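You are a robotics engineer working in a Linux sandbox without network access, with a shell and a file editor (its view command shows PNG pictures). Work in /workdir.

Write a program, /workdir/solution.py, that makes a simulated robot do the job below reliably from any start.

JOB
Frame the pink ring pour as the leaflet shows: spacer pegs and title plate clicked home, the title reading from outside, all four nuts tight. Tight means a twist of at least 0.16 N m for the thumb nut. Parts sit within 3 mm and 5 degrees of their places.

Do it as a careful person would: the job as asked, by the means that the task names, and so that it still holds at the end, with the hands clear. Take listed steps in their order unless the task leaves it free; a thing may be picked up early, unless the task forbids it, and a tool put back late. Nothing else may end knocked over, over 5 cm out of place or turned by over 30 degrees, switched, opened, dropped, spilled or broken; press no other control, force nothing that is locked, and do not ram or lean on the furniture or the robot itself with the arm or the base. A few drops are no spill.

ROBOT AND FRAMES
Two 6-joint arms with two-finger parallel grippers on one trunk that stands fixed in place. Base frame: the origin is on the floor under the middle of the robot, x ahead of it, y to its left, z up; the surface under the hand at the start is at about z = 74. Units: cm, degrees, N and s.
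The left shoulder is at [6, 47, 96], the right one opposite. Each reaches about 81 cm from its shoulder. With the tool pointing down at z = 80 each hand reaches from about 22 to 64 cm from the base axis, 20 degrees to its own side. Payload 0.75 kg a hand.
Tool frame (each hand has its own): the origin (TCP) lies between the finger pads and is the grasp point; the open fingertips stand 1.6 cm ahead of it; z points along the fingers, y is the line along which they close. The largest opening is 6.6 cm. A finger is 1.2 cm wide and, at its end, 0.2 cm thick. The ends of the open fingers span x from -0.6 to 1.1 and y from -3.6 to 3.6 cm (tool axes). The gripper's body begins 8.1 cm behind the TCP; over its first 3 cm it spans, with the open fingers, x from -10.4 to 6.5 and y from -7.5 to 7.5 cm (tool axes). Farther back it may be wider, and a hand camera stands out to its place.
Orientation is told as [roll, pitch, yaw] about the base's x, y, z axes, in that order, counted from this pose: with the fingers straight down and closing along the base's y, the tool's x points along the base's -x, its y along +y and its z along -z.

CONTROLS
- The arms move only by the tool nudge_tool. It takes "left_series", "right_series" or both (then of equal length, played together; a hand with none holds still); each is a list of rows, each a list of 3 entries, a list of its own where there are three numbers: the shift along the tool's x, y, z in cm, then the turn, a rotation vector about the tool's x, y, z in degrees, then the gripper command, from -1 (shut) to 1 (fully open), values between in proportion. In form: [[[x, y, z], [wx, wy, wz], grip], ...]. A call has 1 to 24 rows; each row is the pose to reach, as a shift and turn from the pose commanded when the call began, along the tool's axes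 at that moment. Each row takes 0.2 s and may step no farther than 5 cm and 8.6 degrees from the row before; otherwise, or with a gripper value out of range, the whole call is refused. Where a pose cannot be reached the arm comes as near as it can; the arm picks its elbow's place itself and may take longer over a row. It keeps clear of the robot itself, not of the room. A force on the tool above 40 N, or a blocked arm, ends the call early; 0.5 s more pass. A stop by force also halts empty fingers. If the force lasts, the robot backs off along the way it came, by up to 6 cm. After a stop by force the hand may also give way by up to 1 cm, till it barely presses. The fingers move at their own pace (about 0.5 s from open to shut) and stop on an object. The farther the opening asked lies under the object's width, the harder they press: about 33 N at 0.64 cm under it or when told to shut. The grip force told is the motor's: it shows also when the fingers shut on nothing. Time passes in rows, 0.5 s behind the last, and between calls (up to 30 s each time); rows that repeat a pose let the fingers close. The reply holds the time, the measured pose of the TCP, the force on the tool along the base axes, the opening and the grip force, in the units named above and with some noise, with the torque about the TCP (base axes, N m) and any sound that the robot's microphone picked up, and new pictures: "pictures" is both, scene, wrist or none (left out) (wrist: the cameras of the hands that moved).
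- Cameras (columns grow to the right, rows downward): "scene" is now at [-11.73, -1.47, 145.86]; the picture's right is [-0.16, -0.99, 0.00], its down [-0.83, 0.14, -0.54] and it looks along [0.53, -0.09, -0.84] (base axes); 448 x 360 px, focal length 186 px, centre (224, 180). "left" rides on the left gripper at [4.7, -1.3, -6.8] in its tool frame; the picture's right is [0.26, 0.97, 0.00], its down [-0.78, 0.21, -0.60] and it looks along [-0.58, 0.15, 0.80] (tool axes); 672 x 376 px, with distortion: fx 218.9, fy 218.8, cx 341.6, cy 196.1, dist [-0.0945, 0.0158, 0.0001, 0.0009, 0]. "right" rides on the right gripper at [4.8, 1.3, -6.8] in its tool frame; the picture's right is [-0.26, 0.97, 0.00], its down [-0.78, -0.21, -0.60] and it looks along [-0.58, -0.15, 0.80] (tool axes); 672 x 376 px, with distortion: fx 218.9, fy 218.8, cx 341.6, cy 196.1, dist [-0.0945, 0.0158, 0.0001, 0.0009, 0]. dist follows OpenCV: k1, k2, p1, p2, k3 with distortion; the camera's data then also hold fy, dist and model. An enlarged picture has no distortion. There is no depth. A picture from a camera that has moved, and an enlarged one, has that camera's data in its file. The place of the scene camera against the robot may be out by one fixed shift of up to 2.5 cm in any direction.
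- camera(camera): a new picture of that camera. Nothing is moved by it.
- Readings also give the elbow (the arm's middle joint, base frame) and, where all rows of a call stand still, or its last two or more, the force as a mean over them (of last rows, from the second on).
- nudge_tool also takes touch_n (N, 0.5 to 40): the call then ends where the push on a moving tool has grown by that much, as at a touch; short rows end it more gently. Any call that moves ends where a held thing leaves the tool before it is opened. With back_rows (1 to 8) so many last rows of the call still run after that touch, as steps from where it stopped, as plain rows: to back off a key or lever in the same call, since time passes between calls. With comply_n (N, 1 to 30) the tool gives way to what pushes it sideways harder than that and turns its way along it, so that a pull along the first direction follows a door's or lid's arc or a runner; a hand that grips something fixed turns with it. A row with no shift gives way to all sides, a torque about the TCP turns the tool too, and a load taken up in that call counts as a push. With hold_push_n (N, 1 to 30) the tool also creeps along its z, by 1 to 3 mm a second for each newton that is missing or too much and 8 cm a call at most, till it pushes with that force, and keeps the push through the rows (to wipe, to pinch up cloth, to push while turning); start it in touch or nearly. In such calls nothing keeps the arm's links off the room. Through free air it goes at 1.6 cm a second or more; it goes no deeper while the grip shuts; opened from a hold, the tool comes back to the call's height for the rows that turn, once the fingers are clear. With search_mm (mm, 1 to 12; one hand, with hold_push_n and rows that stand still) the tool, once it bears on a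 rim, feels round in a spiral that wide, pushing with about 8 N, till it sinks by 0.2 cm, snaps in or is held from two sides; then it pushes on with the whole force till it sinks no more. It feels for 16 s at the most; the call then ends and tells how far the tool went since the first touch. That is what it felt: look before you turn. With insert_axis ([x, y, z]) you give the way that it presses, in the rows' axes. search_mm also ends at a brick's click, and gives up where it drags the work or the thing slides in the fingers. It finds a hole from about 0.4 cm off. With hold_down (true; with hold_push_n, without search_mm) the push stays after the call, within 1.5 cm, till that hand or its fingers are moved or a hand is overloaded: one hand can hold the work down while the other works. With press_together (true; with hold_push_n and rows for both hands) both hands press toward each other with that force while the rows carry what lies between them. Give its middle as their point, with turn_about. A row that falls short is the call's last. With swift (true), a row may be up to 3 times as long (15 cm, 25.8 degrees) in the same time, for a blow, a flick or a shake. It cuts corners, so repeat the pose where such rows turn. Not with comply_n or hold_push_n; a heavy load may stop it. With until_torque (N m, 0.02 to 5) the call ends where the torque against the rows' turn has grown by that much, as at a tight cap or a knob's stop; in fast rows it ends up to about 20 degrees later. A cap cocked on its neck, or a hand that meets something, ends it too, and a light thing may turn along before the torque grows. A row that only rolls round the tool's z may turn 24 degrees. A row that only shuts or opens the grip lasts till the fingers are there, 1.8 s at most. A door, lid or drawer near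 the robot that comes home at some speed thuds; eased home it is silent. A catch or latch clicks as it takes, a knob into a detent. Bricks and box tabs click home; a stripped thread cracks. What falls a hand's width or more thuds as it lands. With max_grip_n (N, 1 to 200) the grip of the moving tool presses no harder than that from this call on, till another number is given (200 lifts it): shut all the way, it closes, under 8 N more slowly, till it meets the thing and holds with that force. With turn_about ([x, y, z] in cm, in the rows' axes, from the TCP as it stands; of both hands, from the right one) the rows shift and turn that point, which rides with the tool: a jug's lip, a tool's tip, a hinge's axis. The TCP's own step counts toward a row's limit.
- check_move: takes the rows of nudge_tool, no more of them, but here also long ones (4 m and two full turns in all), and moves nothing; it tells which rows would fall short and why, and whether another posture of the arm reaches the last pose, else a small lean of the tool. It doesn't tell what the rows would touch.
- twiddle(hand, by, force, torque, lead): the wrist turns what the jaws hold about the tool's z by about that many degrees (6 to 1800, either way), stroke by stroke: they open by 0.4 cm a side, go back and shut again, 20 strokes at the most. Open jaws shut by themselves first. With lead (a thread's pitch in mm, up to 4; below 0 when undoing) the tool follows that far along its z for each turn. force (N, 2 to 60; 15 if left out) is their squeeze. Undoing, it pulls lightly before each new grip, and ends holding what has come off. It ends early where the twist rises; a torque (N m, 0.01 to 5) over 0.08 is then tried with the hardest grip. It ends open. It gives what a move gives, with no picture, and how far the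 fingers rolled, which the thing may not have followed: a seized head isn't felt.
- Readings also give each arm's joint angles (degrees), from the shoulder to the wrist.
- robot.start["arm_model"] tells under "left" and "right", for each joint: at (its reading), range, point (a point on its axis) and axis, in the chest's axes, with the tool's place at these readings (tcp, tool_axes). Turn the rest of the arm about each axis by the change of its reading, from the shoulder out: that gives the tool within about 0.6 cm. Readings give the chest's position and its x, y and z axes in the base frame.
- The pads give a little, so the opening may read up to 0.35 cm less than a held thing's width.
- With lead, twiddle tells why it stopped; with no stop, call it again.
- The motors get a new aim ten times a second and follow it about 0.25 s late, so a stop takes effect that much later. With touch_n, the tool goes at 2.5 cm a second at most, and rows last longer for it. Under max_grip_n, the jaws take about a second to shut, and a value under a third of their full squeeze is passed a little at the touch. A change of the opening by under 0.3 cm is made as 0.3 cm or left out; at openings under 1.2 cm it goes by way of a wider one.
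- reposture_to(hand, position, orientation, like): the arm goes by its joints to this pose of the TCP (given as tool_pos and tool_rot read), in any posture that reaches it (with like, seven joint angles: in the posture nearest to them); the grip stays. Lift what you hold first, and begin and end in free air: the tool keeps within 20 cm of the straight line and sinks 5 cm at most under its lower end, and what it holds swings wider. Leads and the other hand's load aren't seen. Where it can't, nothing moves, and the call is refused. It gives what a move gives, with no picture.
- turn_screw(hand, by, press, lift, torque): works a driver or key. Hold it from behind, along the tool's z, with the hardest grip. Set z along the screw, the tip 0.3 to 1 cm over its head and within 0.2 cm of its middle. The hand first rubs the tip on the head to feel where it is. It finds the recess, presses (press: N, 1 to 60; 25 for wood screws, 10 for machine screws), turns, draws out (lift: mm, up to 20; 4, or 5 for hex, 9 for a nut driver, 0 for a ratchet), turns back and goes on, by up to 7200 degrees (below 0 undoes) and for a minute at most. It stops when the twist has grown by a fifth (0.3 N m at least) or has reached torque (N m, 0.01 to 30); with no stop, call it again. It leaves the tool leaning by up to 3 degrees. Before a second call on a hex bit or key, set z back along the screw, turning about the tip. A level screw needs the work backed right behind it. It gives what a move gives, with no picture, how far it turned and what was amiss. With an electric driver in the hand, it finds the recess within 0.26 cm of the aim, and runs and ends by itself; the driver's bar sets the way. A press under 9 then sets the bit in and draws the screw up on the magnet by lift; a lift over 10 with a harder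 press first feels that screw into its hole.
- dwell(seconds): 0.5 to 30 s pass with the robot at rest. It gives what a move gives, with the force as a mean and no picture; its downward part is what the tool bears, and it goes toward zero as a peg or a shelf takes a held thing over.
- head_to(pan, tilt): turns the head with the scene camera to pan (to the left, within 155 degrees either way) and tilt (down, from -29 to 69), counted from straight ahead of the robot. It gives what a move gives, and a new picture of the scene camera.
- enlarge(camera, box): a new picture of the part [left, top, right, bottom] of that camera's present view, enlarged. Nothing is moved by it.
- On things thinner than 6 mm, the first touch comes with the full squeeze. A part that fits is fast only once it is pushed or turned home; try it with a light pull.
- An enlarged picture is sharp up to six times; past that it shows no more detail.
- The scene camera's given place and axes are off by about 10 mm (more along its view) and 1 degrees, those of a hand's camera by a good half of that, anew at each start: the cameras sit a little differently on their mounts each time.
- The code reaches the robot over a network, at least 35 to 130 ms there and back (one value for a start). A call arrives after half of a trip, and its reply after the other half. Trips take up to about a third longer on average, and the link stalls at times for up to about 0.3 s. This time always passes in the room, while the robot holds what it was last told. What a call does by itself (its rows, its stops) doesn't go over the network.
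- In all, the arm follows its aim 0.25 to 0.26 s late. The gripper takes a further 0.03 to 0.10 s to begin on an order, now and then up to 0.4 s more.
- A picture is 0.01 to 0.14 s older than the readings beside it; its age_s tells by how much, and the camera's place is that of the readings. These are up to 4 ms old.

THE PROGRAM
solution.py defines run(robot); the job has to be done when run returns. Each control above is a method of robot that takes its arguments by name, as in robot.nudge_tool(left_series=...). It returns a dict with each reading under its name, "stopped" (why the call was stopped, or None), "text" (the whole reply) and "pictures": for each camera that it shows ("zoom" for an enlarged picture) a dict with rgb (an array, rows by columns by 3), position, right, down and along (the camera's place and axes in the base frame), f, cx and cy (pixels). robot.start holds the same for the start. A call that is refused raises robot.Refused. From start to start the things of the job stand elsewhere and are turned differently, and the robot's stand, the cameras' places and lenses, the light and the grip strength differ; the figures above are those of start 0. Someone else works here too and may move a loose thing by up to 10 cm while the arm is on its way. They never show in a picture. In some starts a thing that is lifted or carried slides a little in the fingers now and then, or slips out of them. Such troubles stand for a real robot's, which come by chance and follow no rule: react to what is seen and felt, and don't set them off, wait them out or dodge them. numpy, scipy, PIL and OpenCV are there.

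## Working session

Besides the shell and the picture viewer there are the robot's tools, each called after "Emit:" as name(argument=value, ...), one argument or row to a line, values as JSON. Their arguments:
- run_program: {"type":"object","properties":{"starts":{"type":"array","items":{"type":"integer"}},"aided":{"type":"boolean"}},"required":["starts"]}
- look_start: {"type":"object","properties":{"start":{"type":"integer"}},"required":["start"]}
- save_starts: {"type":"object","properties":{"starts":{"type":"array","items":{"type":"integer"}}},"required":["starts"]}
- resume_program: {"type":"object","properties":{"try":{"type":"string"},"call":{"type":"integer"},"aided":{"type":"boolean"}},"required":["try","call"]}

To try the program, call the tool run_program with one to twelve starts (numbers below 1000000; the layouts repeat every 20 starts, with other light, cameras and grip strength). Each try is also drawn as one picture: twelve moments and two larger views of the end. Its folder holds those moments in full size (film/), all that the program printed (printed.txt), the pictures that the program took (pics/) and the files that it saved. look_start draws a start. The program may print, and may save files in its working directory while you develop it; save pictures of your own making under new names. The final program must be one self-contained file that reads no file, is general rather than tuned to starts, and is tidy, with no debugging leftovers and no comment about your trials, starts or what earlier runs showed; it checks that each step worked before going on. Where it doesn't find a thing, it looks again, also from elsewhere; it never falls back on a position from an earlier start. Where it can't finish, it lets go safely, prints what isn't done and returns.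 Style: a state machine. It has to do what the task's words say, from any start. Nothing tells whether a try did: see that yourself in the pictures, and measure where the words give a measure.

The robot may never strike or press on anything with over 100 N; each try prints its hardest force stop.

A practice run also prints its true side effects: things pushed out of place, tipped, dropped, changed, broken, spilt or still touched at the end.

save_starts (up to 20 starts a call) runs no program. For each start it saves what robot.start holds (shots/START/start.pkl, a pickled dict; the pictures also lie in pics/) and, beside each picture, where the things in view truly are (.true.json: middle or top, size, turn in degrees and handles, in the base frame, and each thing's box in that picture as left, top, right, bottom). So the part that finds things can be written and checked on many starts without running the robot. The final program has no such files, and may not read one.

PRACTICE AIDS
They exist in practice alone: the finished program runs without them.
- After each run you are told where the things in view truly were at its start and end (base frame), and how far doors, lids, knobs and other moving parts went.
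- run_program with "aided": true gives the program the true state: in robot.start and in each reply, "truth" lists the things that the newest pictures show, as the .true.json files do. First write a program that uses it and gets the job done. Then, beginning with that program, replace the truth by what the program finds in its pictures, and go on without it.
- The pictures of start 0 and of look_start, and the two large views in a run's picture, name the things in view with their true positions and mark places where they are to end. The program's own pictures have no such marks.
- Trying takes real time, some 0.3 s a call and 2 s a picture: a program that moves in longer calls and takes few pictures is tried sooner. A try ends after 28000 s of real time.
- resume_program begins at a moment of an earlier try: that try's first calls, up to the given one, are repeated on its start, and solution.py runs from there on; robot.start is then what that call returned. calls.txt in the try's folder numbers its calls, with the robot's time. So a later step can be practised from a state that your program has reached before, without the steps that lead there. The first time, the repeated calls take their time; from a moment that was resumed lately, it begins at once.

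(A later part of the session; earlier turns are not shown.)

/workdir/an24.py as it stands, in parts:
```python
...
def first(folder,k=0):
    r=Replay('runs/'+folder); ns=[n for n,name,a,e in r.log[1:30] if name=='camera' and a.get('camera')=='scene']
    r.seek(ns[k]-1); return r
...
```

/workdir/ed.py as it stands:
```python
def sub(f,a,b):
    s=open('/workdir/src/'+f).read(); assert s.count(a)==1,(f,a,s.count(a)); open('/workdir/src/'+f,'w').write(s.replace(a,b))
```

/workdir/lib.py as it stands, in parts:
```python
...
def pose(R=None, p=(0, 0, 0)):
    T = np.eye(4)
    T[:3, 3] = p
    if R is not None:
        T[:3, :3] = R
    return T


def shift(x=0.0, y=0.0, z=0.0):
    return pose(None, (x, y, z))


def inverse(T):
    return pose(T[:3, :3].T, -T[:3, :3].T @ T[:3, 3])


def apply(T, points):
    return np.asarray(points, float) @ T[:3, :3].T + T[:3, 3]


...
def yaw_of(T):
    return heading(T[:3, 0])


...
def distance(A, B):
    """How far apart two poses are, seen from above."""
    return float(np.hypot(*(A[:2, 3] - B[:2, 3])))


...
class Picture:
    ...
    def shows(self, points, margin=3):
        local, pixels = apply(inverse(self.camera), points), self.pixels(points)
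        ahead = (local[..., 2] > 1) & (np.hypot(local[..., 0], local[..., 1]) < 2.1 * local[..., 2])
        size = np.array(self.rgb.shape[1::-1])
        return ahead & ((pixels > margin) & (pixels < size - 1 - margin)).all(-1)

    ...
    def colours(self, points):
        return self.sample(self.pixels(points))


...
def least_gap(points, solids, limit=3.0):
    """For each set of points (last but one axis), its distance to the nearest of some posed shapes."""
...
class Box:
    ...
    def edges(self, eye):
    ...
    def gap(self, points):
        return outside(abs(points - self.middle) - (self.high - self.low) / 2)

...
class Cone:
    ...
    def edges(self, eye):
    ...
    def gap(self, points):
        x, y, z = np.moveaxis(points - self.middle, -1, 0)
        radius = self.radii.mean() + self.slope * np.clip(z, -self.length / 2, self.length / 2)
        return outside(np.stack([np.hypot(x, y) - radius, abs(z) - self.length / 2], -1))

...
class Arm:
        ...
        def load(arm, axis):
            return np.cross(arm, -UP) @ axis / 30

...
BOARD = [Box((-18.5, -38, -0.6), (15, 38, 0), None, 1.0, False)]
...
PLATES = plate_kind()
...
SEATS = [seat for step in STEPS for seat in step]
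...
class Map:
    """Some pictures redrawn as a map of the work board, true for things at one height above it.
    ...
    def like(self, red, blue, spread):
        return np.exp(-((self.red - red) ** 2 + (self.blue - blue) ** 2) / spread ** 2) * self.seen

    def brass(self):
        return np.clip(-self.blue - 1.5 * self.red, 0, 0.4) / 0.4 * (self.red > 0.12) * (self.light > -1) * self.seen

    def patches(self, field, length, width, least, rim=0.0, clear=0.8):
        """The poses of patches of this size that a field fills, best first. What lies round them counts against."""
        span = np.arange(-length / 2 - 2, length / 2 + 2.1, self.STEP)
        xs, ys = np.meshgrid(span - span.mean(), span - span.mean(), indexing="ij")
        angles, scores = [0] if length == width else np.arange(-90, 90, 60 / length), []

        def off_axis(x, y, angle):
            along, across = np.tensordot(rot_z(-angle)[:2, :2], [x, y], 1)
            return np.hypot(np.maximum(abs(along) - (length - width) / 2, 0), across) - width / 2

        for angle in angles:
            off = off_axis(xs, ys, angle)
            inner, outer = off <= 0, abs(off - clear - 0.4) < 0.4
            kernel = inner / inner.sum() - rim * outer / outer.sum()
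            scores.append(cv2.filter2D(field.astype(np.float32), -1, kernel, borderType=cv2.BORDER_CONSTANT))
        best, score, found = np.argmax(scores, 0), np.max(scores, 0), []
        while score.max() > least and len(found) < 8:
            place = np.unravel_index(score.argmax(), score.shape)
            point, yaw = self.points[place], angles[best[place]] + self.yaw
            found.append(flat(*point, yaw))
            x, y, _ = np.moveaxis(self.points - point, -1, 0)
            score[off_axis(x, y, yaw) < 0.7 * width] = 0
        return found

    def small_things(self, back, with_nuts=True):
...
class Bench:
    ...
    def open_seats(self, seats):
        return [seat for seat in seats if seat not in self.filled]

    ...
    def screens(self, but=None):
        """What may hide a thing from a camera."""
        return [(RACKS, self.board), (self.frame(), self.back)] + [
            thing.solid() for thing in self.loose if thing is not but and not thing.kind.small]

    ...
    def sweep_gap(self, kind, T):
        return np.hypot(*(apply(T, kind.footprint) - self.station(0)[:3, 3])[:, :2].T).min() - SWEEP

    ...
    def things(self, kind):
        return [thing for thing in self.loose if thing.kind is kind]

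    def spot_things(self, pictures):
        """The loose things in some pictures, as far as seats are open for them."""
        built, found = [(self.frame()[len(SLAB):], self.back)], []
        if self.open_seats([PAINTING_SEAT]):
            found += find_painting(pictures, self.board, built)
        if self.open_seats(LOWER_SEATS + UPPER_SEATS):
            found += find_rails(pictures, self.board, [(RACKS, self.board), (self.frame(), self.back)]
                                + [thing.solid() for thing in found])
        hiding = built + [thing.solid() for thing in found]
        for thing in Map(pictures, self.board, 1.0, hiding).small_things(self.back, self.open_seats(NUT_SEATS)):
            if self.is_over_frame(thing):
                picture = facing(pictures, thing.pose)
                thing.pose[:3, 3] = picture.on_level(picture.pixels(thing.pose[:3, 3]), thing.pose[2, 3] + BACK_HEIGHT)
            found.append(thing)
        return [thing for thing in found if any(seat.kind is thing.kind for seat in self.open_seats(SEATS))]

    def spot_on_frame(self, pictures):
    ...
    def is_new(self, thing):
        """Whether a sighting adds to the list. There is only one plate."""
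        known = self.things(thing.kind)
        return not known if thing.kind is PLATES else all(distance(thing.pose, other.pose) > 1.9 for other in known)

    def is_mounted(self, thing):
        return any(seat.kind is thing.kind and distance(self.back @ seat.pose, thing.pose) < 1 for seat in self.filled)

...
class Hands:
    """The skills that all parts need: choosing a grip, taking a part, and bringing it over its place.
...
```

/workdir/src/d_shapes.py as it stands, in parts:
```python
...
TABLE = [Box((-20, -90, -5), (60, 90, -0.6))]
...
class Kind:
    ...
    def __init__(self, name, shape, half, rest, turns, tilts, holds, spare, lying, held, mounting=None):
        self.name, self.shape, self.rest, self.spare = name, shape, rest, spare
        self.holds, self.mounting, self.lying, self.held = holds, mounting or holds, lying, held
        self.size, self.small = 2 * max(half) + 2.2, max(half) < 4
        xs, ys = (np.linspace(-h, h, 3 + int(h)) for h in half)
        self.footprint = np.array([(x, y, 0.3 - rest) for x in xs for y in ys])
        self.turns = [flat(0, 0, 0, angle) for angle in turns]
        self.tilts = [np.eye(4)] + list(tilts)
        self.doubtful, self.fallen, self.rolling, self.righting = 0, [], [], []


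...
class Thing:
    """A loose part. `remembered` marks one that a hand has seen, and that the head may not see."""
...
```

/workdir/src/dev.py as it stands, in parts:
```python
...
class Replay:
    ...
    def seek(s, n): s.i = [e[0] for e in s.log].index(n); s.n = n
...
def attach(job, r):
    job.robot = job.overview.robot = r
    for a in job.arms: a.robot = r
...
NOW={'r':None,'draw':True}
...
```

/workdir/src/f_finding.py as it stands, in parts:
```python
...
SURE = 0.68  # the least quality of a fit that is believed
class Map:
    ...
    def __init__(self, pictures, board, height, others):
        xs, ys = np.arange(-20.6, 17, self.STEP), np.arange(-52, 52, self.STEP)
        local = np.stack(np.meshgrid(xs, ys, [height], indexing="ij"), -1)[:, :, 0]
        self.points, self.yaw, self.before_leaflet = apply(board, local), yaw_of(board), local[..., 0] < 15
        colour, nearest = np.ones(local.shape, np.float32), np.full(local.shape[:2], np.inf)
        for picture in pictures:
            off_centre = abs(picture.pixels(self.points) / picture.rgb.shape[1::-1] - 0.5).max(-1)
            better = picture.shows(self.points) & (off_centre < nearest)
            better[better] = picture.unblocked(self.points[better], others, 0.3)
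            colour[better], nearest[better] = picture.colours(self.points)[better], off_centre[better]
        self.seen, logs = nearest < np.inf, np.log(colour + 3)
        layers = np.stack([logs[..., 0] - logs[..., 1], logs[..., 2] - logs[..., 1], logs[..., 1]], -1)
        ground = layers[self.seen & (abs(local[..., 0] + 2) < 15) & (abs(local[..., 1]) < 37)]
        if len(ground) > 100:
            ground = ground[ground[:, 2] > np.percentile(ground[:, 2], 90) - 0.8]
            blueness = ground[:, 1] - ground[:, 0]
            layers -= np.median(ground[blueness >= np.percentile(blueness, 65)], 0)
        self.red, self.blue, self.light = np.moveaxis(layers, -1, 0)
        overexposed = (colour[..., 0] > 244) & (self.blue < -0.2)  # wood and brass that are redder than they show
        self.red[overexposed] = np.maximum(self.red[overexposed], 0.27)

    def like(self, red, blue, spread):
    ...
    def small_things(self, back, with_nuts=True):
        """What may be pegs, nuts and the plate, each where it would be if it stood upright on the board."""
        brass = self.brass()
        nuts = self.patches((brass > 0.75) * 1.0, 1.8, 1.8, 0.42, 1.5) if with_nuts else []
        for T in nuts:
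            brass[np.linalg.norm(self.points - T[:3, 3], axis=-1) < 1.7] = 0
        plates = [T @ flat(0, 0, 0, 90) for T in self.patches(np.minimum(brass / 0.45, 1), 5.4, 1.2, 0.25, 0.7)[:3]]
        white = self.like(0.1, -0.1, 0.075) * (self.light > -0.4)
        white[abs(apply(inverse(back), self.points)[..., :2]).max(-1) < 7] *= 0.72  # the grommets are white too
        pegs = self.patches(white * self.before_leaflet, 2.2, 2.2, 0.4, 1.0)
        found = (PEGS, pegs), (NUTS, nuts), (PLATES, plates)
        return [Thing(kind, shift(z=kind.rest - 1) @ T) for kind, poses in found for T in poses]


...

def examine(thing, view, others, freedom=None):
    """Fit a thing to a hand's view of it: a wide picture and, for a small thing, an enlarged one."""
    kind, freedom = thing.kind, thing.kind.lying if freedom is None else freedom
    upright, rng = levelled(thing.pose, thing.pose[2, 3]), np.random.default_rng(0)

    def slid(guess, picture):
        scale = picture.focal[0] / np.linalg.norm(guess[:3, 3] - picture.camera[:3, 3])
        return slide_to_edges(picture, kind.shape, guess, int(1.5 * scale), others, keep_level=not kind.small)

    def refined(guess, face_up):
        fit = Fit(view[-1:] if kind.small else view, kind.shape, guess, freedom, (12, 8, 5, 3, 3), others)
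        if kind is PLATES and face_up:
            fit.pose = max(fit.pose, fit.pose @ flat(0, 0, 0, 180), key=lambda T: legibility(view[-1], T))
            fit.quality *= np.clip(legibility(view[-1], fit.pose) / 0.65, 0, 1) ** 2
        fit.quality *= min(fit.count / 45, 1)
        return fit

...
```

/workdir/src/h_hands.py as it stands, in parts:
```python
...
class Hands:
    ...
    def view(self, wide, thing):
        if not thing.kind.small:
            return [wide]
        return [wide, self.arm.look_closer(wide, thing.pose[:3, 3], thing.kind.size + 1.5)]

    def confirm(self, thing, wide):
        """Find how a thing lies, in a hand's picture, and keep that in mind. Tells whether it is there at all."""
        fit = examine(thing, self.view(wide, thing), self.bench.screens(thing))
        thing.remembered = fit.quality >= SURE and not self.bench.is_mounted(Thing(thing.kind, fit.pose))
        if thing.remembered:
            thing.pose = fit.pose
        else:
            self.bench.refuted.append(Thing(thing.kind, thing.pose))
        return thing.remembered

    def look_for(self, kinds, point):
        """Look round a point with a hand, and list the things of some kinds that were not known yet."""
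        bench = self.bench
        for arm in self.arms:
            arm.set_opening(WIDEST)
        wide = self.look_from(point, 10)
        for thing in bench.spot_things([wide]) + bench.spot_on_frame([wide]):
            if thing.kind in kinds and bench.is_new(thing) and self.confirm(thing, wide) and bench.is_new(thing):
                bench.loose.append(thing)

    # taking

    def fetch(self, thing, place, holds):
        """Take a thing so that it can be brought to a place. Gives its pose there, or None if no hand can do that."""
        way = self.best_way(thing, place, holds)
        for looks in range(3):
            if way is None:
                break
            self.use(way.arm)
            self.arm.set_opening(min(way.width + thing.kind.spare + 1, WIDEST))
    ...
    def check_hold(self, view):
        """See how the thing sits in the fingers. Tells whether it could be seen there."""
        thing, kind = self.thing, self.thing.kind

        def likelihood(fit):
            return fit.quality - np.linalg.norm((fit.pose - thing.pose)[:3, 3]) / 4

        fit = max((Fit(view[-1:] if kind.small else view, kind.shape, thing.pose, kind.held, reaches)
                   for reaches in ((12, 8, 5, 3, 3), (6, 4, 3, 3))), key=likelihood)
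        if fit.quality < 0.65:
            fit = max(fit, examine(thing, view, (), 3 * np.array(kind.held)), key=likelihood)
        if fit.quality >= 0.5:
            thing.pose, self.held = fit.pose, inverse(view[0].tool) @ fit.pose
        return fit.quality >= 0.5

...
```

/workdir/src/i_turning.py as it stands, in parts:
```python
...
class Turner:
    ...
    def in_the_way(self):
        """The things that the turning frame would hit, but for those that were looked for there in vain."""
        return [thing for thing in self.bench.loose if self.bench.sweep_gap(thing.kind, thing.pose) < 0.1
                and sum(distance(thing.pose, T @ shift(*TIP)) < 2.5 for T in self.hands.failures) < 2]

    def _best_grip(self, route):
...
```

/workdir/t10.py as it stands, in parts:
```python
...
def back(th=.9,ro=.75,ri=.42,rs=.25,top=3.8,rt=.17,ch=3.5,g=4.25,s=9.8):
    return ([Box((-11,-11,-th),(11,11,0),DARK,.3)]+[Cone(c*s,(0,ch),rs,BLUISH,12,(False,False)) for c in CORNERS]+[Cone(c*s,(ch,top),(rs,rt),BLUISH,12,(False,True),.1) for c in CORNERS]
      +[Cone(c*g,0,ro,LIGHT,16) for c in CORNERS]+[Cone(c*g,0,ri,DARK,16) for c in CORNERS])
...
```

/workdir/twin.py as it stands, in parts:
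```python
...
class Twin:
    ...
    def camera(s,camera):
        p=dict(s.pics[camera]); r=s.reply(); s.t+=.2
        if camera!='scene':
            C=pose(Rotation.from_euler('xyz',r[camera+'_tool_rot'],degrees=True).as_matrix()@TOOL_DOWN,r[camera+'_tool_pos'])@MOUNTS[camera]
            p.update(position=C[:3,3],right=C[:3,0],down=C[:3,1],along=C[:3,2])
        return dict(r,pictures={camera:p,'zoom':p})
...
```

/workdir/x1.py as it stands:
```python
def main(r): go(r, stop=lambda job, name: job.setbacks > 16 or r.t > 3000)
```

View /workdir/v/a.png

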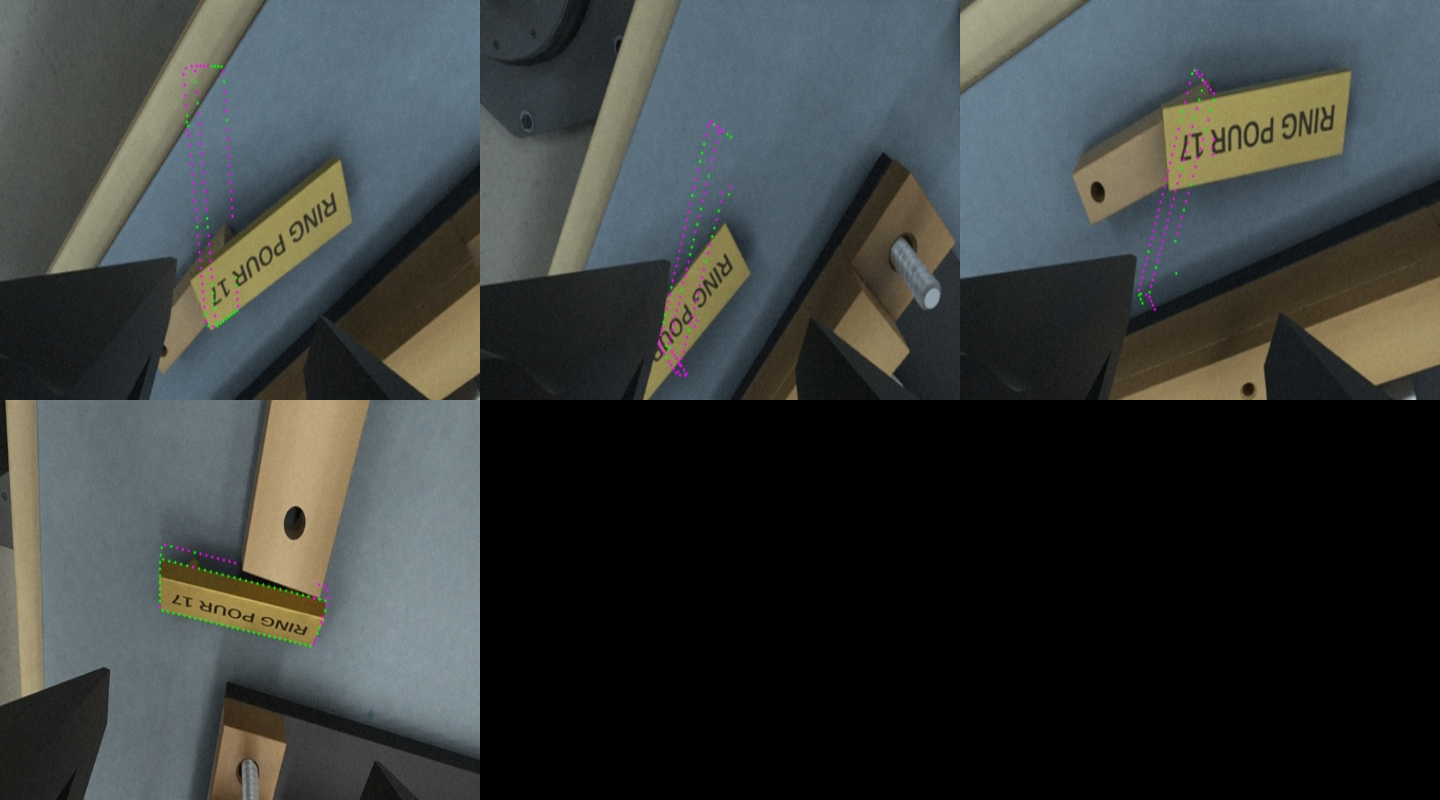

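```bash
cd /workdir && cp -r src src_v7 && cat > an64.py <<'E'
import importlib,sys,pickle,io,contextlib,copy
L=importlib.import_module(sys.argv[1]); sys.modules['lib']=L
globals().update(vars(L))
out=pickle.load(open('tiles.pkl','rb'))
def gained(pics,g):
    res=[]
    for p in pics:
        q=copy.copy(p); q.rgb=np.clip(p.rgb*g,0,255).astype(np.uint8); q.smooth=cv2.GaussianBlur(q.rgb.astype(np.float32),(0,0),.7); res.append(q)
    return res
def listed(b,pics):
    b.loose=[]
    for t in b.spot_things(pics):
        if b.is_new(t): b.loose.append(t)
    return b.loose
names=['spacer peg','thumb nut','title plate','rail','picture']
levels=[int(a) for a in sys.argv[2].split(',')]; tot={G:np.zeros((5,2),int) for G in levels}
try: refs=pickle.load(open('refs.pkl','rb'))
except OSError: refs={}
for s,(folder,pics,b) in list(out.items())[:int(sys.argv[3])]:
    if s not in refs: refs[s]=[(t.kind.name,t.pose[:2,3]) for t in listed(b,pics)]
    if s in (77,59):
        print(s,[(t.kind.name,t.pose[:2,3].round(1).tolist()) for t in listed(b,pics)]); continue
    P=apply(b.board,np.array([(x,y,0) for x in (-17.5,-17) for y in np.arange(-36,36,1.)]))
    G0=np.median(np.vstack([p.colours(P)[p.shows(P)] for p in pics])[:,1])
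    for G in levels:
        got=[(t.kind.name,t.pose[:2,3]) for t in listed(b,gained(pics,G/G0) if G else pics)]
        for i,n in enumerate(names):
            A=[p for k,p in refs[s] if n in k]; B=[p for k,p in got if n in k]
            miss=sum(all(np.linalg.norm(a-c)>1.3 for c in B) for a in A); extra=sum(all(np.linalg.norm(a-c)>1.3 for c in A) for a in B)
            tot[G][i]+=miss,extra
            if (miss or extra) and len(sys.argv)>4: print(s,G,n,miss,[a.round(1).tolist() for a in B if all(np.linalg.norm(a-c)>1.3 for c in A)])
pickle.dump(refs,open('refs.pkl','wb'))
for G in levels: print(G,dict(zip(names,tot[G].tolist())))
E
(time python3 an64.py lib55 190,235 12) 2>&1 | cut -c1-700 &
python3 - <<'E'
from ed import sub
sub('f_finding.py','''        colour, nearest = np.ones(local.shape, np.float32), np.full(local.shape[:2], np.inf)
''','''        colour, nearest = np.ones(local.shape, np.float32), np.full(local.shape[:2], np.inf)
        self.off_board = np.zeros(nearest.shape, bool)
''')
sub('f_finding.py','''            colour[better], nearest[better] = picture.colours(self.points)[better], off_centre[better]
''','''            colour[better], nearest[better] = picture.colours(self.points)[better], off_centre[better]
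            eye = apply(inverse(board), picture.camera[:3, 3])
            self.off_board[better] = BOARD[0].gap(eye + (local[better] - eye) * eye[2] / (eye[2] - height)) > 0.01
''')
sub('f_finding.py','''        overexposed = (colour[..., 0] > 244) & (self.blue < -0.2)  # wood and brass that are redder than they show
        self.red[overexposed] = np.maximum(self.red[overexposed], 0.27)
''','''        self._restore(*np.moveaxis(colour > 246, -1, 0))

    def _restore(self, full_red, full_green, full_blue):
        """Give overexposed places the colours that they most likely have: wood, brass, the board's, or white."""
        dimness = -self.light - self.blue
        warm = full_red & ((self.blue < -0.35) | full_green & (dimness > 0.13))
        self.blue[warm & full_green] = np.minimum(self.blue, np.where(dimness > 0.48, -0.85, -0.48))[warm & full_green]
        self.red[warm] = np.maximum(self.red[warm], 0.3)
        self.red[full_blue], self.blue[full_blue] = 0.1 * full_red[full_blue], -0.1 * full_red[full_blue]
''')
sub('f_finding.py','''        white[abs(apply''','''        table = white[self.off_board]
        white[self.off_board] *= table.sum() < 0.1 * len(table)  # unless the table looks white as well
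        white[abs(apply''')
E
./mk.sh x1.py; wait; (time python3 an64.py lib 0,190,235 12 v) 2>&1 | cut -c1-700
```

```text
77 [('picture', [48.6, 17.1]), ('upper rail', [48.4, -39.3]), ('upper rail', [48.5, -28.1]), ('spacer peg', [31.2, 21.7]), ('spacer peg', [30.0, 30.5]), ('spacer peg', [61.8, 44.4]), ('spacer peg', [37.7, 9.4]), ('spacer peg', [28.0, 41.3]), ('spacer peg', [60.4, -45.0]), ('spacer peg', [61.4, 17.6]), ('spacer peg', [61.3, 13.4]), ('thumb nut', [56.0, -44.5]), ('title plate', [56.7, -22.3])]
190 {'spacer peg': [0, 0], 'thumb nut': [0, 0], 'title plate': [0, 0], 'rail': [0, 0], 'picture': [0, 0]}
235 {'spacer peg': [1, 25], 'thumb nut': [7, 0], 'title plate': [1, 1], 'rail': [0, 0], 'picture': [0, 0]}

real	1m4.378s
user	1m0.958s
sys	0m0.945s
95 235 spacer peg 1 []
85 235 spacer peg 1 []
81 235 thumb nut 2 []
77 [('picture', [48.6, 17.1]), ('upper rail', [48.4, -39.3]), ('upper rail', [48.5, -28.1]), ('lower rail', [48.5, -22.4]), ('drilled rail', [48.4, -33.7]), ('spacer peg', [31.9, 21.9]), ('spacer peg', [37.7, 9.4]), ('spacer peg', [30.2, 30.5]), ('spacer peg', [59.8, -19.0]), ('spacer peg', [38.4, 30.8]), ('spacer peg', [28.9, -1.3]), ('spacer peg', [28.9, -14.5]), ('spacer peg', [29.0, 4.5]), ('thumb nut', [56.0, -44.5]), ('thumb nut', [33.1, -0.8]), ('thumb nut', [32.3, -11.6]), ('title plate', [30.1, 9.7])]
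74 235 spacer peg 1 []
74 235 thumb nut 2 []
73 235 spacer peg 1 []
69 235 spacer peg 1 []
68 235 spacer peg 1 []
67 235 spacer peg 1 []
0 {'spacer peg': [0, 0], 'thumb nut': [0, 0], 'title plate': [0, 0], 'rail': [0, 0], 'picture': [0, 0]}
190 {'spacer peg': [0, 0], 'thumb nut': [0, 0], 'title plate': [0, 0], 'rail': [0, 0], 'picture': [0, 0]}
235 {'spacer peg': [7, 0], 'thumb nut': [4, 0], 'title plate': [0, 0], 'rail': [0, 0], 'picture': [0, 0]}

real	1m6.160s
user	1m4.758s
sys	0m0.878s
```

```bash
cd /workdir && cat > an65.py <<'E'
from lib import *
out=pickle.load(open('tiles.pkl','rb'))
folder,pics,b=out[77]
m=Map(pics,b.board,1.0,[])
white=m.like(0.1,-0.1,0.075)*(m.light>-0.4)
c=np.zeros(m.red.shape+(3,),np.float32)
for p in pics: c[p.shows(m.points)]=p.colours(m.points)[p.shows(m.points)]
ims=np.vstack([white[::-1,::-1]*(1-.6*m.off_board[::-1,::-1]),m.brass()[::-1,::-1],np.clip((c[::-1,::-1,0]-225)/30,0,1)])*255
cv2.imwrite('v/b.png',cv2.resize(ims.astype(np.uint8),None,fx=1.6,fy=1.6))
print(b.board[:3,3],b.back[:3,3],yaw_of(b.board))
E
python3 an65.py
```

```text
[46.8  -6.38 74.7 ] [46.77 -6.39 75.8 ] -0.9172523041391583
```

View /workdir/v/b.png

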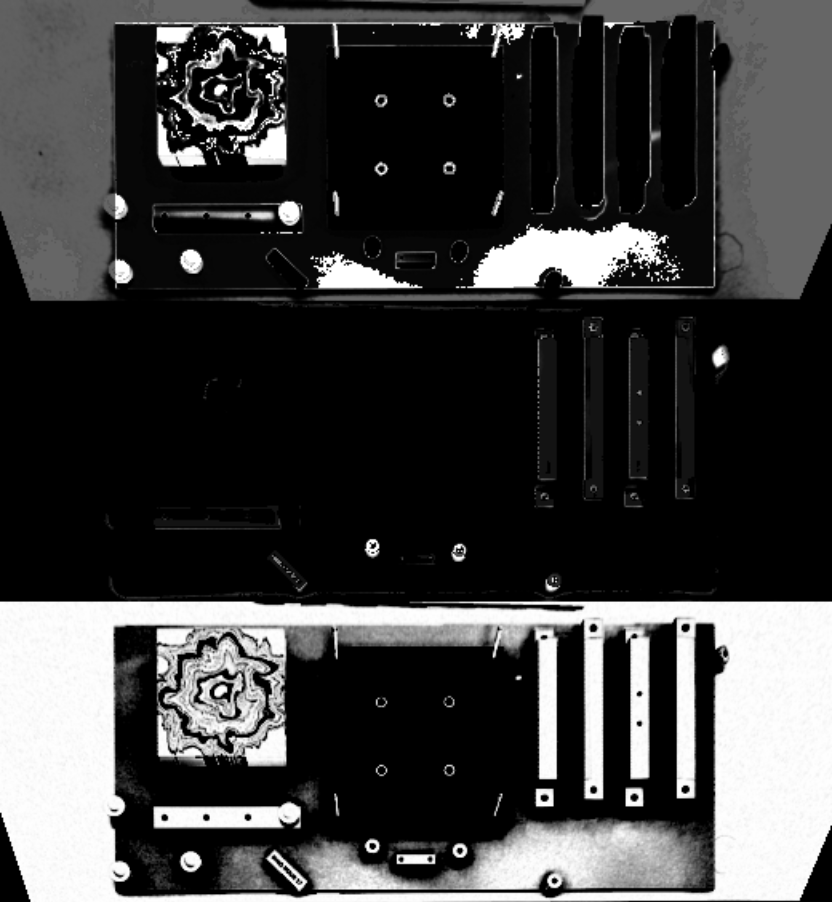

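```bash
cd /workdir && python3 - <<'E'
from ed import sub
sub('f_finding.py','''        self.red[full_blue], self.blue[full_blue] = 0.1 * full_red[full_blue], -0.1 * full_red[full_blue]
''','''        white = colour.min(-1)[full_blue] > 250
        self.red[full_blue], self.blue[full_blue] = 0.1 * white, -0.1 * white
''')
sub('f_finding.py','''        self._restore(*np.moveaxis(colour > 246, -1, 0))

    def _restore(self, full_red, full_green, full_blue):''','''        self._restore(colour)

    def _restore(self, colour):''')
sub('f_finding.py','''        dimness = -self.light - self.blue
''','''        (full_red, full_green, full_blue), dimness = np.moveaxis(colour > 246, -1, 0), -self.light - self.blue
''')
sub('g_bench.py','''        """Whether a sighting adds to the list. There is only one plate."""
        known = self.things(thing.kind)
        return not known if thing.kind is PLATES else all(distance(thing.pose, other.pose) > 1.9 for other in known)
''','''        """Whether a sighting adds to the list, which holds no more parts than there are seats for them."""
        known, seats = self.things(thing.kind), [seat for seat in self.open_seats(SEATS) if seat.kind is thing.kind]
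        return len(known) < len(seats) and all(distance(thing.pose, other.pose) > 1.9 for other in known)
''')
sub('g_bench.py','''        """The loose things in some pictures, as far as seats are open for them."""''','''        """The loose things in some pictures, the likeliest of each kind first."""''')
sub('g_bench.py','''        return [thing for thing in found if any(seat.kind is thing.kind for seat in self.open_seats(SEATS))]
''','''        return found
''')
E
./mk.sh x1.py; (time python3 an64.py lib 0,235 20 v) 2>&1 | cut -c1-700 & python3 - <<'E'
from lib import *
import copy
out=pickle.load(open('tiles.pkl','rb'))
ims=[]
for s in (95,74,81):
    folder,pics,b=out[s]
    P=apply(b.board,np.array([(x,y,0) for x in (-17.5,-17) for y in np.arange(-36,36,1.)]))
    G0=np.median(np.vstack([p.colours(P)[p.shows(P)] for p in pics])[:,1])
    res=[]
    for p in pics:
        q=copy.copy(p); q.rgb=np.clip(p.rgb*235/G0 if 0 else p.rgb*(235/G0),0,255).astype(np.uint8); q.smooth=cv2.GaussianBlur(q.rgb.astype(np.float32),(0,0),.7); res.append(q)
    m=Map(res,b.board,1.0,[])
    white=m.like(0.1,-0.1,0.075)*(m.light>-0.4)
    ims.append(np.hstack([white[::-1,::-1]*(1-.6*m.off_board[::-1,::-1]),m.brass()[::-1,::-1]]))
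cv2.imwrite('v/b.png',cv2.resize((np.vstack(ims)*255).astype(np.uint8),None,fx=1.3,fy=1.3))
E
wait
```

```text
95 235 spacer peg 1 []
85 235 spacer peg 1 []
81 235 thumb nut 2 []
77 [('picture', [48.6, 17.1]), ('upper rail', [48.4, -39.3]), ('upper rail', [48.5, -28.1]), ('lower rail', [48.5, -22.4]), ('drilled rail', [48.4, -33.7]), ('spacer peg', [31.9, 21.9]), ('spacer peg', [30.2, 30.5]), ('spacer peg', [37.5, 9.4]), ('spacer peg', [33.8, -32.6]), ('thumb nut', [56.0, -44.5]), ('thumb nut', [33.1, -0.8]), ('thumb nut', [32.3, -11.6]), ('title plate', [30.1, 9.7])]
74 235 spacer peg 1 []
74 235 thumb nut 2 []
73 235 spacer peg 1 []
69 235 spacer peg 1 []
68 235 spacer peg 1 []
67 235 spacer peg 1 []
98 235 spacer peg 1 []
98 235 title plate 1 []
62 235 spacer peg 1 []
62 235 title plate 1 []
61 235 thumb nut 1 []
60 235 spacer peg 1 []
60 235 rail 1 [[48.4, -44.4]]
59 [('picture', [50.1, 27.7]), ('upper rail', [49.1, -28.6]), ('upper rail', [49.1, -17.4]), ('drilled rail', [49.1, -23.0]), ('lower rail', [49.1, -11.8]), ('spacer peg', [29.2, 28.2]), ('spacer peg', [32.7, 17.8]), ('spacer peg', [29.7, 22.2]), ('spacer peg', [41.9, 41.5]), ('thumb nut', [37.0, -34.5]), ('thumb nut', [31.7, -17.0]), ('thumb nut', [29.4, -32.6]), ('thumb nut', [29.5, -25.0]), ('title plate', [29.2, -3.8])]
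0 {'spacer peg': [0, 0], 'thumb nut': [0, 0], 'title plate': [0, 0], 'rail': [0, 0], 'picture': [0, 0]}
235 {'spacer peg': [10, 0], 'thumb nut': [5, 0], 'title plate': [2, 0], 'rail': [1, 1], 'picture': [0, 0]}

real	1m33.150s
user	1m28.857s
sys	0m1.040s
```

View /workdir/v/b.png

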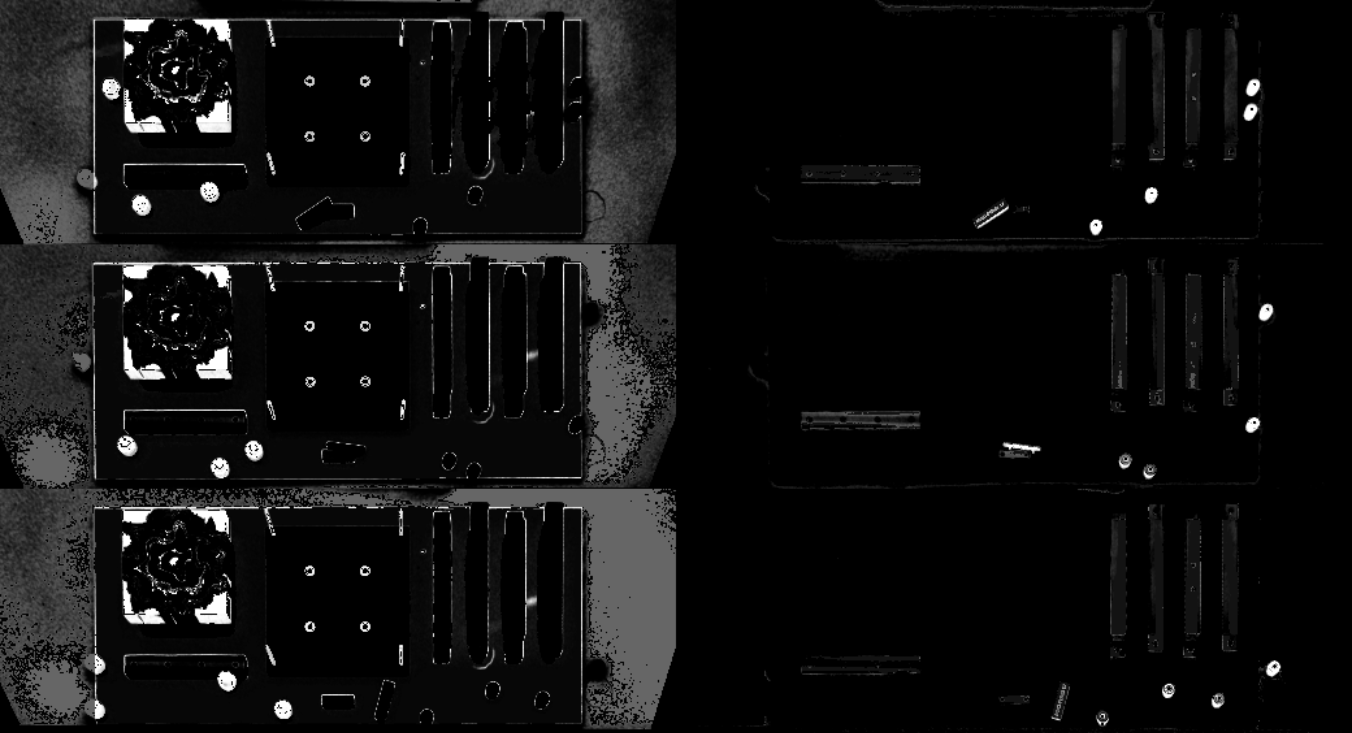

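```bash
cd /workdir && python3 - <<'E'
from ed import sub
sub('f_finding.py','''        table = white[self.off_board]
        white[self.off_board] *= table.sum() < 0.1 * len(table)  # unless the table looks white as well
''','''        table = white[self.off_board & self.before_leaflet]
        white[self.off_board] *= table.sum() < 0.1 * len(table) + 400  # a table that looks white is left out
''')
sub('f_finding.py','''def examine(thing, view, others, freedom=None):
''','''def examine(thing, view, others, ground=(), freedom=None):
''')
sub('f_finding.py','''        fit.quality *= min(fit.count / 45, 1)
''','''        sunken = least_gap(apply(shift(z=0.5) @ fit.pose, kind.corners), ground) < 0
        fit.quality *= min(fit.count / 45, 1) * (0.8 if sunken else 1)
''')
sub('d_shapes.py','''        self.turns = [flat''','''        self.corners = np.concatenate([shape[0].edges(side * 99 * UP)[:, :3] for side in (-1, 1)])
        self.turns = [flat''')
sub('h_hands.py','''examine(thing, view, (), 3 * np.array(kind.held))''','''examine(thing, view, (), (), 3 * np.array(kind.held))''')
sub('h_hands.py','''        fit = examine(thing, self.view(wide, thing), self.bench.screens(thing))
        thing.remembered = fit.quality >= SURE and not self.bench.is_mounted(Thing(thing.kind, fit.pose))
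        if thing.remembered:
            thing.pose = fit.pose
        else:
            self.bench.refuted.append(Thing(thing.kind, thing.pose))
        return thing.remembered
''','''        bench = self.bench
        for guess in self.guesses(thing, wide):
            fit = examine(guess, self.view(wide, guess), bench.screens(thing), [(BOARD + TABLE, bench.board)])
            thing.remembered = fit.quality >= SURE and not bench.is_mounted(Thing(thing.kind, fit.pose))
            if thing.remembered:
                thing.pose = fit.pose
                return True
        bench.refuted.append(Thing(thing.kind, thing.pose))
        return False

    def guesses(self, thing, wide):
        """Where a thing was seen and then, for the plate, where its colour shows near there in a hand's picture."""
        yield thing
        if thing.kind is PLATES:
            plates = [other for other in self.bench.spot_things([wide]) if other.kind is PLATES]
            yield from [other for other in plates if distance(other.pose, thing.pose) < 5][:1]
''')
sub('i_turning.py','''        """The things that the turning frame would hit, but for those that were looked for there in vain."""
        return [thing for thing in self.bench.loose if self.bench.sweep_gap(thing.kind, thing.pose) < 0.1
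                and sum(distance(thing.pose, T @ shift(*TIP)) < 2.5 for T in self.hands.failures) < 2]
''','''        """The things that the turning frame would hit, but for those that were tried in vain too often."""
        def failures(thing):
            return sum(distance(thing.pose, T @ shift(*TIP)) < 2.5 for T in self.hands.failures)

        return [thing for thing in self.bench.loose if self.bench.sweep_gap(thing.kind, thing.pose) < 0.1
                and failures(thing) < (5 if thing.remembered else 2)]
''')
E
grep -n "examine(" src/*.py; grep -n "examine" -B2 -A14 src/dev.py | head -60; grep -n "class Replay" -A50 src/dev.py
```

```text
src/f_finding.py:141:def examine(thing, view, others, ground=(), freedom=None):
src/h_hands.py:155:            fit = examine(guess, self.view(wide, guess), bench.screens(thing), [(BOARD + TABLE, bench.board)])
src/h_hands.py:239:            fit = max(fit, examine(thing, view, (), (), 3 * np.array(kind.held)), key=likelihood)
src/j_fitting.py:46:            fit = examine(thing, view, bench.screens())
src/j_fitting.py:250:        fit = examine(thing, [hands.look_from(apply(thing.pose, (0, 2, 1.8)), 12, [arm])], ())
139-    else: setattr(owner,name,g)
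140-def _ex(fit,t,thing,view,*a,**k):
141:    print('  examine %s #%d q %.2f %s (was %s) %.1fs'%(thing.kind.name,_n(),fit.quality,P(fit.pose),P(thing.pose),t)); _keepfit(fit,'ex')
142-def _wa(res,t,b,*a,**k): print('  watch #%d %s %s %.1fs'%(_n(),res is not None,P(b.back),t))
143-def _lo(res,t,b,arm,wide,*a,**k):
144-    print('  locate #%d %s d %s'%(_n(),P(b.seen_back),twist_of(inverse(b.back)@b.seen_back)))
145-def _fd(res,t,h,target,until,rubbing): print('    feel_down #%d until %.2f -> %.2f F %s'%(_n(),until,res,h.arm.force))
146-def _ru(res,t,a,radius,sink): print('    rub #%d r %.2f tip %s F %s'%(_n(),radius,apply(a.tool(),TIP),a.force))
147-def _le(res,t,tu,poses): print('    lead #%d %s want %s w %.2f F %s'%(_n(),res,P(poses[-1]),tu.hands.arm.width,tu.hands.arm.force))
148-def _cn(res,t,f,place,height):
149-    a=f.hands.arm; print('    centre #%d h %.2f nut %s moved %s miss %s over %.2f %s'%(_n(),height,res[0][:3,3],(res[0]-place)[:2,3],(res[0][:3,3]-apply(a.tool(),(0,0,1.2)))[:2],apply(a.tool(),TIP)[2]-place[2,3]+1.2,res[1]))
150-def _ch(res,t,h,view):
151-    print('  held #%d %s %s w %.2f'%(_n(),res,twist_of(h.held),h.arm.width))
152-    if NOW['draw'] and isinstance(NOW['r'],Recorder):
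153-        for k,v in enumerate(view[-1:] if h.thing.kind.small else view): cv2.imwrite('f_%04d_held%d.jpg'%(_n(),k),drawn(v,[h.thing.solid()]))
154-def _me(res,t,f,seat,wide): print('  measured #%d %s %s fast %s'%(_n(),seat.kind.name,None if res is None else P(res),f.fast))
155-def _sv(res,t,b):
--
163-def _bg(res,t,tu,route): print('  grip %.1fs %s %s n %d/%d'%(t,res[0].name,apply(res[2],TIP),res[3],len(route)))
164-def _cl(res,t,c,arm): print('  learned %s %d offsets %s back %s'%(arm.name,res,arm.offsets,P(c.back)))
165:_wrap(globals(),'examine',_ex); _wrap(Bench,'watch',_wa); _wrap(Bench,'locate',_lo); _wrap(Hands,'feel_down',_fd); _wrap(Arm,'rub',_ru); _wrap(Turner,'_lead',_le); _wrap(Fitter,'_centre_on_nut',_cn); _wrap(Hands,'check_hold',_ch); _wrap(Fitter,'measure',_me); _wrap(Bench,'survey',_sv)
166-_wrap(Turner,'plan',_pl); _wrap(Hands,'grasp',_gr); _wrap(Hands,'line_up',_lu); _wrap(Hands,'bring',_br); _wrap(Arm,'roll_to',_ro); _wrap(Hands,'best_spot',_bs)
167-_wrap(Turner,'_best_grip',_bg); _wrap(Calibration,'learn',_cl)
168-_bf=best_fit
169-def best_fit(fits):
170-    f=_bf(fits); NOW['fit']=f; return f
171-def _ht(res,t,f):
172-    fit=NOW['fit']; print('    tipped #%d %s q %.2f tilt %.1f rel %s'%(_n(),res,fit.quality,tilt_of(fit.pose),twist_of(inverse(f.hands.thing.pose)@fit.pose))); _keepfit(fit,'tip')
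173-_wrap(Fitter,'_has_tipped',_ht)
174-class Stop(Exception): pass
175-_step=Job.step
176-def _dev_step(job,state):
177-    NOW['r']=job.robot; job.state_name=state.__name__
178-    checkpoint(job,state.__name__)
179-    if NOW.get('stop') and NOW['stop'](job,state.__name__): raise Stop()
27:class Replay:
28-    class Refused(Exception): pass
29-    def __init__(s, folder):
30-        s.folder = folder; s.log = pickle.load(open(folder + '/log.pkl', 'rb')); s.i = 0; s.n = s.log[0][0]; s.t = 0
31-        have = sorted({int(os.path.basename(f).split('_')[0]) for f in glob.glob(folder + '/pics/*.png')} - {0}); want = [e[0] for e in s.log[1:] if e[3].get('pictures')]
32-        s.num = dict(zip(want[::-1], have[::-1])); s.start = s.get(0)
33-    def get(s, i):
34-        n, name, k, e = s.log[i]
35-        if 'refused' in e: raise s.Refused(e['refused'])
36-        e = dict(e); s.t = e.get('time_s', s.t)
37-        fs = {c: '%s/pics/%03d_%s.png' % (s.folder, s.num.get(n, 0), c) for c in e['pictures']}
38-        e['pictures'] = {c: dict(p, rgb=np.ascontiguousarray(cv2.imread(fs[c])[..., ::-1])) for c, p in e['pictures'].items() if os.path.exists(fs[c])}
39-        return e
40-    def seek(s, n): s.i = [e[0] for e in s.log].index(n); s.n = n
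41-    def __getattr__(s, name):
42-        if name.startswith('_'): raise AttributeError(name)
43-        def g(**k):
44-            s.i += 1; s.n += 1
45-            if s.i >= len(s.log) or s.log[s.i][1] != name: raise SystemExit('replay diverges at call %d: %s' % (s.n, name))
46-            return s.get(s.i)
47-        return g
48-    def __reduce__(s): return (dict, ())
49-    def save(s): pass
50-def overlay(fit, k=0, sc=1):
51-    o = fit.outlines[k]; a = sum(len(x.points) for x in fit.outlines[:k]); m = fit.matched[a:a + len(o.points)]
52-    im = cv2.resize(o.picture.rgb[..., ::-1].copy(), None, fx=sc, fy=sc, interpolation=cv2.INTER_CUBIC)
53-    for (u, v), g in zip(o.picture.pixels(apply(fit.pose, o.points)), m):
54-        cv2.circle(im, (int((u + .5) * sc * 16 - 8), int((v + .5) * sc * 16 - 8)), 14, (0, 255, 0) if g else (255, 0, 255), -1, cv2.LINE_AA, 4)
55-    return im
56-def drawn(picture, items, sc=1):
57-    im = cv2.resize(picture.rgb[..., ::-1].copy(), None, fx=sc, fy=sc, interpolation=cv2.INTER_CUBIC)
58-    for shape, T in items:
59-        for u, v in Outline(picture, shape, T).pixels:
60-            cv2.circle(im, (int((u + .5) * sc * 16 - 8), int((v + .5) * sc * 16 - 8)), 14, (0, 255, 0), -1, cv2.LINE_AA, 4)
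61-    return im
62-def sheet(ims, cols, path='/workdir/v/a.png', sc=1):
63-    H = max(i.shape[0] for i in ims); W = max(i.shape[1] for i in ims); rows = -(-len(ims) // cols)
64-    out = np.zeros((rows * H, cols * W, 3), np.uint8)
65-    for k, i in enumerate(ims): out[k // cols * H:k // cols * H + i.shape[0], k % cols * W:k % cols * W + i.shape[1]] = i
66-    cv2.imwrite(path, out if sc == 1 else cv2.resize(out, None, fx=sc, fy=sc, interpolation=cv2.INTER_AREA))
67-def P(T): return np.r_[T[:3, 3], yaw_of(T), tilt_of(T)]
68-def attach(job, r):
69-    job.robot = job.overview.robot = r
70-    for a in job.arms: a.robot = r
71-def checkpoint(job, tag=''):
72-    r = job.robot
73-    if isinstance(r, Recorder): pickle.dump((r.n, r.t, job), open('ck_%04d_%s.pkl' % (r.n, tag), 'wb')); r.save()
74-    print('== #%d %.0fs %s' % (r.n, r.t, tag))
75-def restore(r, folder, n):
76-    n, t, job = pickle.load(open(sorted(glob.glob('/workdir/runs/%s/ck_%04d_*.pkl' % (folder, n)))[-1], 'rb'))
77-    attach(job, r)
```

```bash
cd /workdir && cat > an66.py <<'E'
import importlib,sys,pickle,io,contextlib,copy,re
L=importlib.import_module('lib55'); sys.modules['lib']=L
globals().update(vars(L))
class Got(BaseException): pass
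cases=[]
orig=Hands.confirm
for folder in sorted(glob.glob('runs/055_start*'))+['runs/048_start54']:
    ck=None; want=[]
    for l in open(folder+'/out.txt'):
        m=re.match(r'== #(\d+) \d+s (\w+)',l)
        if m: ck=(int(m[1]),m[2]); first=True
        m=re.match(r'\s+examine title plate #(\d+) q ([\d.]+)',l)
        if m and first and ck[1] in ('take','make_room','stand_up','relay'):
            first=False
            if float(m[2])<.95 or 'start74' in folder: want.append((ck,int(m[1]),float(m[2])))
    r=Replay(folder)
    for (n0,state),n1,q in want:
        n,t,job=pickle.load(open('%s/ck_%04d_%s.pkl'%(folder,n0,state),'rb')); attach(job,r); r.seek(n); NOW['r']=r
        def grab(h,thing,wide):
            if thing.kind is not PLATES: return orig(h,thing,wide)
            cases.append((folder,r.n+1,q,pickle.dumps((thing,h.view(wide,thing),h.bench)))); raise Got()
        Hands.confirm=grab
        try:
            with contextlib.redirect_stdout(io.StringIO()): getattr(job,state)()
        except Got: print(folder,n1,cases[-1][1],q)
        except BaseException as e: print(folder,n1,repr(e)[:70])
pickle.dump(cases,open('plates.pkl','wb'))
E
time python3 an66.py; sed -i 's/x/x/' mk.sh; ./mk.sh x1.py; sed -n 1,26p src/dev.py
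```

```text
runs/055_start69 292 292 0.24
runs/055_start69 1249 1249 0.89
runs/055_start69 1252 1252 0.86
runs/055_start69 1305 1305 0.8
runs/055_start69 1339 1339 0.89
runs/055_start69 1394 1394 0.94
runs/055_start69 1420 1420 0.85
runs/055_start69 1424 1424 0.82
runs/055_start74 288 288 0.05
runs/055_start74 303 303 0.03
runs/055_start74 318 318 0.97
runs/055_start74 363 363 0.94
runs/055_start74 1021 1021 0.91
runs/055_start74 1063 1063 0.89
runs/055_start74 1074 1074 0.01
runs/055_start74 1085 1085 0.02
runs/055_start74 1096 1096 0.9
runs/055_start74 1107 1107 0.9
runs/055_start74 1118 1118 0.89
runs/055_start74 1129 1129 0.89
runs/055_start74 1140 1140 0.88
runs/055_start74 1151 1151 0.88
runs/055_start74 1162 1162 0.89
runs/055_start74 1173 1173 0.9
runs/055_start85 1075 1075 0.93
runs/055_start95 265 265 0.01
runs/055_start95 280 280 0.02
runs/055_start95 295 295 0.02
runs/055_start95 428 428 0.91
runs/055_start95 1124 1124 0.91
runs/048_start54 268 268 0.05
runs/048_start54 1061 1061 0.04
runs/048_start54 1097 1097 0.93
# ======== development harness (not part of the final program)
import pickle, os, sys, time, traceback, json, glob
np.set_printoptions(precision=2, suppress=True, linewidth=200)
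class Recorder:
    def __init__(s, robot):
        s._r = robot; s.start = robot.start; s.Refused = robot.Refused; s.log = []; s.n = 0; s.t = 0; s.truth = {}
        s._rec('start', {}, robot.start)
    def _rec(s, name, k, r):
        e = {a: v for a, v in r.items() if a != 'pictures'}
        e['pictures'] = {c: {a: v for a, v in p.items() if a != 'rgb'} for c, p in (r.get('pictures') or {}).items()}
        s.t = r.get('time_s', s.t); s.log.append((s.n, name, k, e))
    def __getattr__(s, name):
        if name.startswith('_'): raise AttributeError(name)
        f = getattr(s._r, name)
        def g(**k):
            s.n += 1
            try: r = f(**k)
            except s.Refused as e:
                s.log.append((s.n, name, k, {'refused': str(e)})); raise
            s._rec(name, k, r)
            x = [l for l in r.get('text', '').split('\n') if l and not l.startswith(('left_', 'right_', 'chest', 'head pan', 'time_s', 'left joints', 'right joints', 'taken', 'truth', 'stops so far'))]
            if x and name not in ('camera', 'enlarge'): print('    #%d %.0fs %s: %s' % (s.n, s.t, name, ' | '.join(x)[:400]))
            return r
        return g
    def __reduce__(s): return (dict, ())
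    def save(s): pickle.dump(s.log, open('log.pkl', 'wb'))
real	1m37.209s
user	1m34.877s
sys	0m0.557s
```

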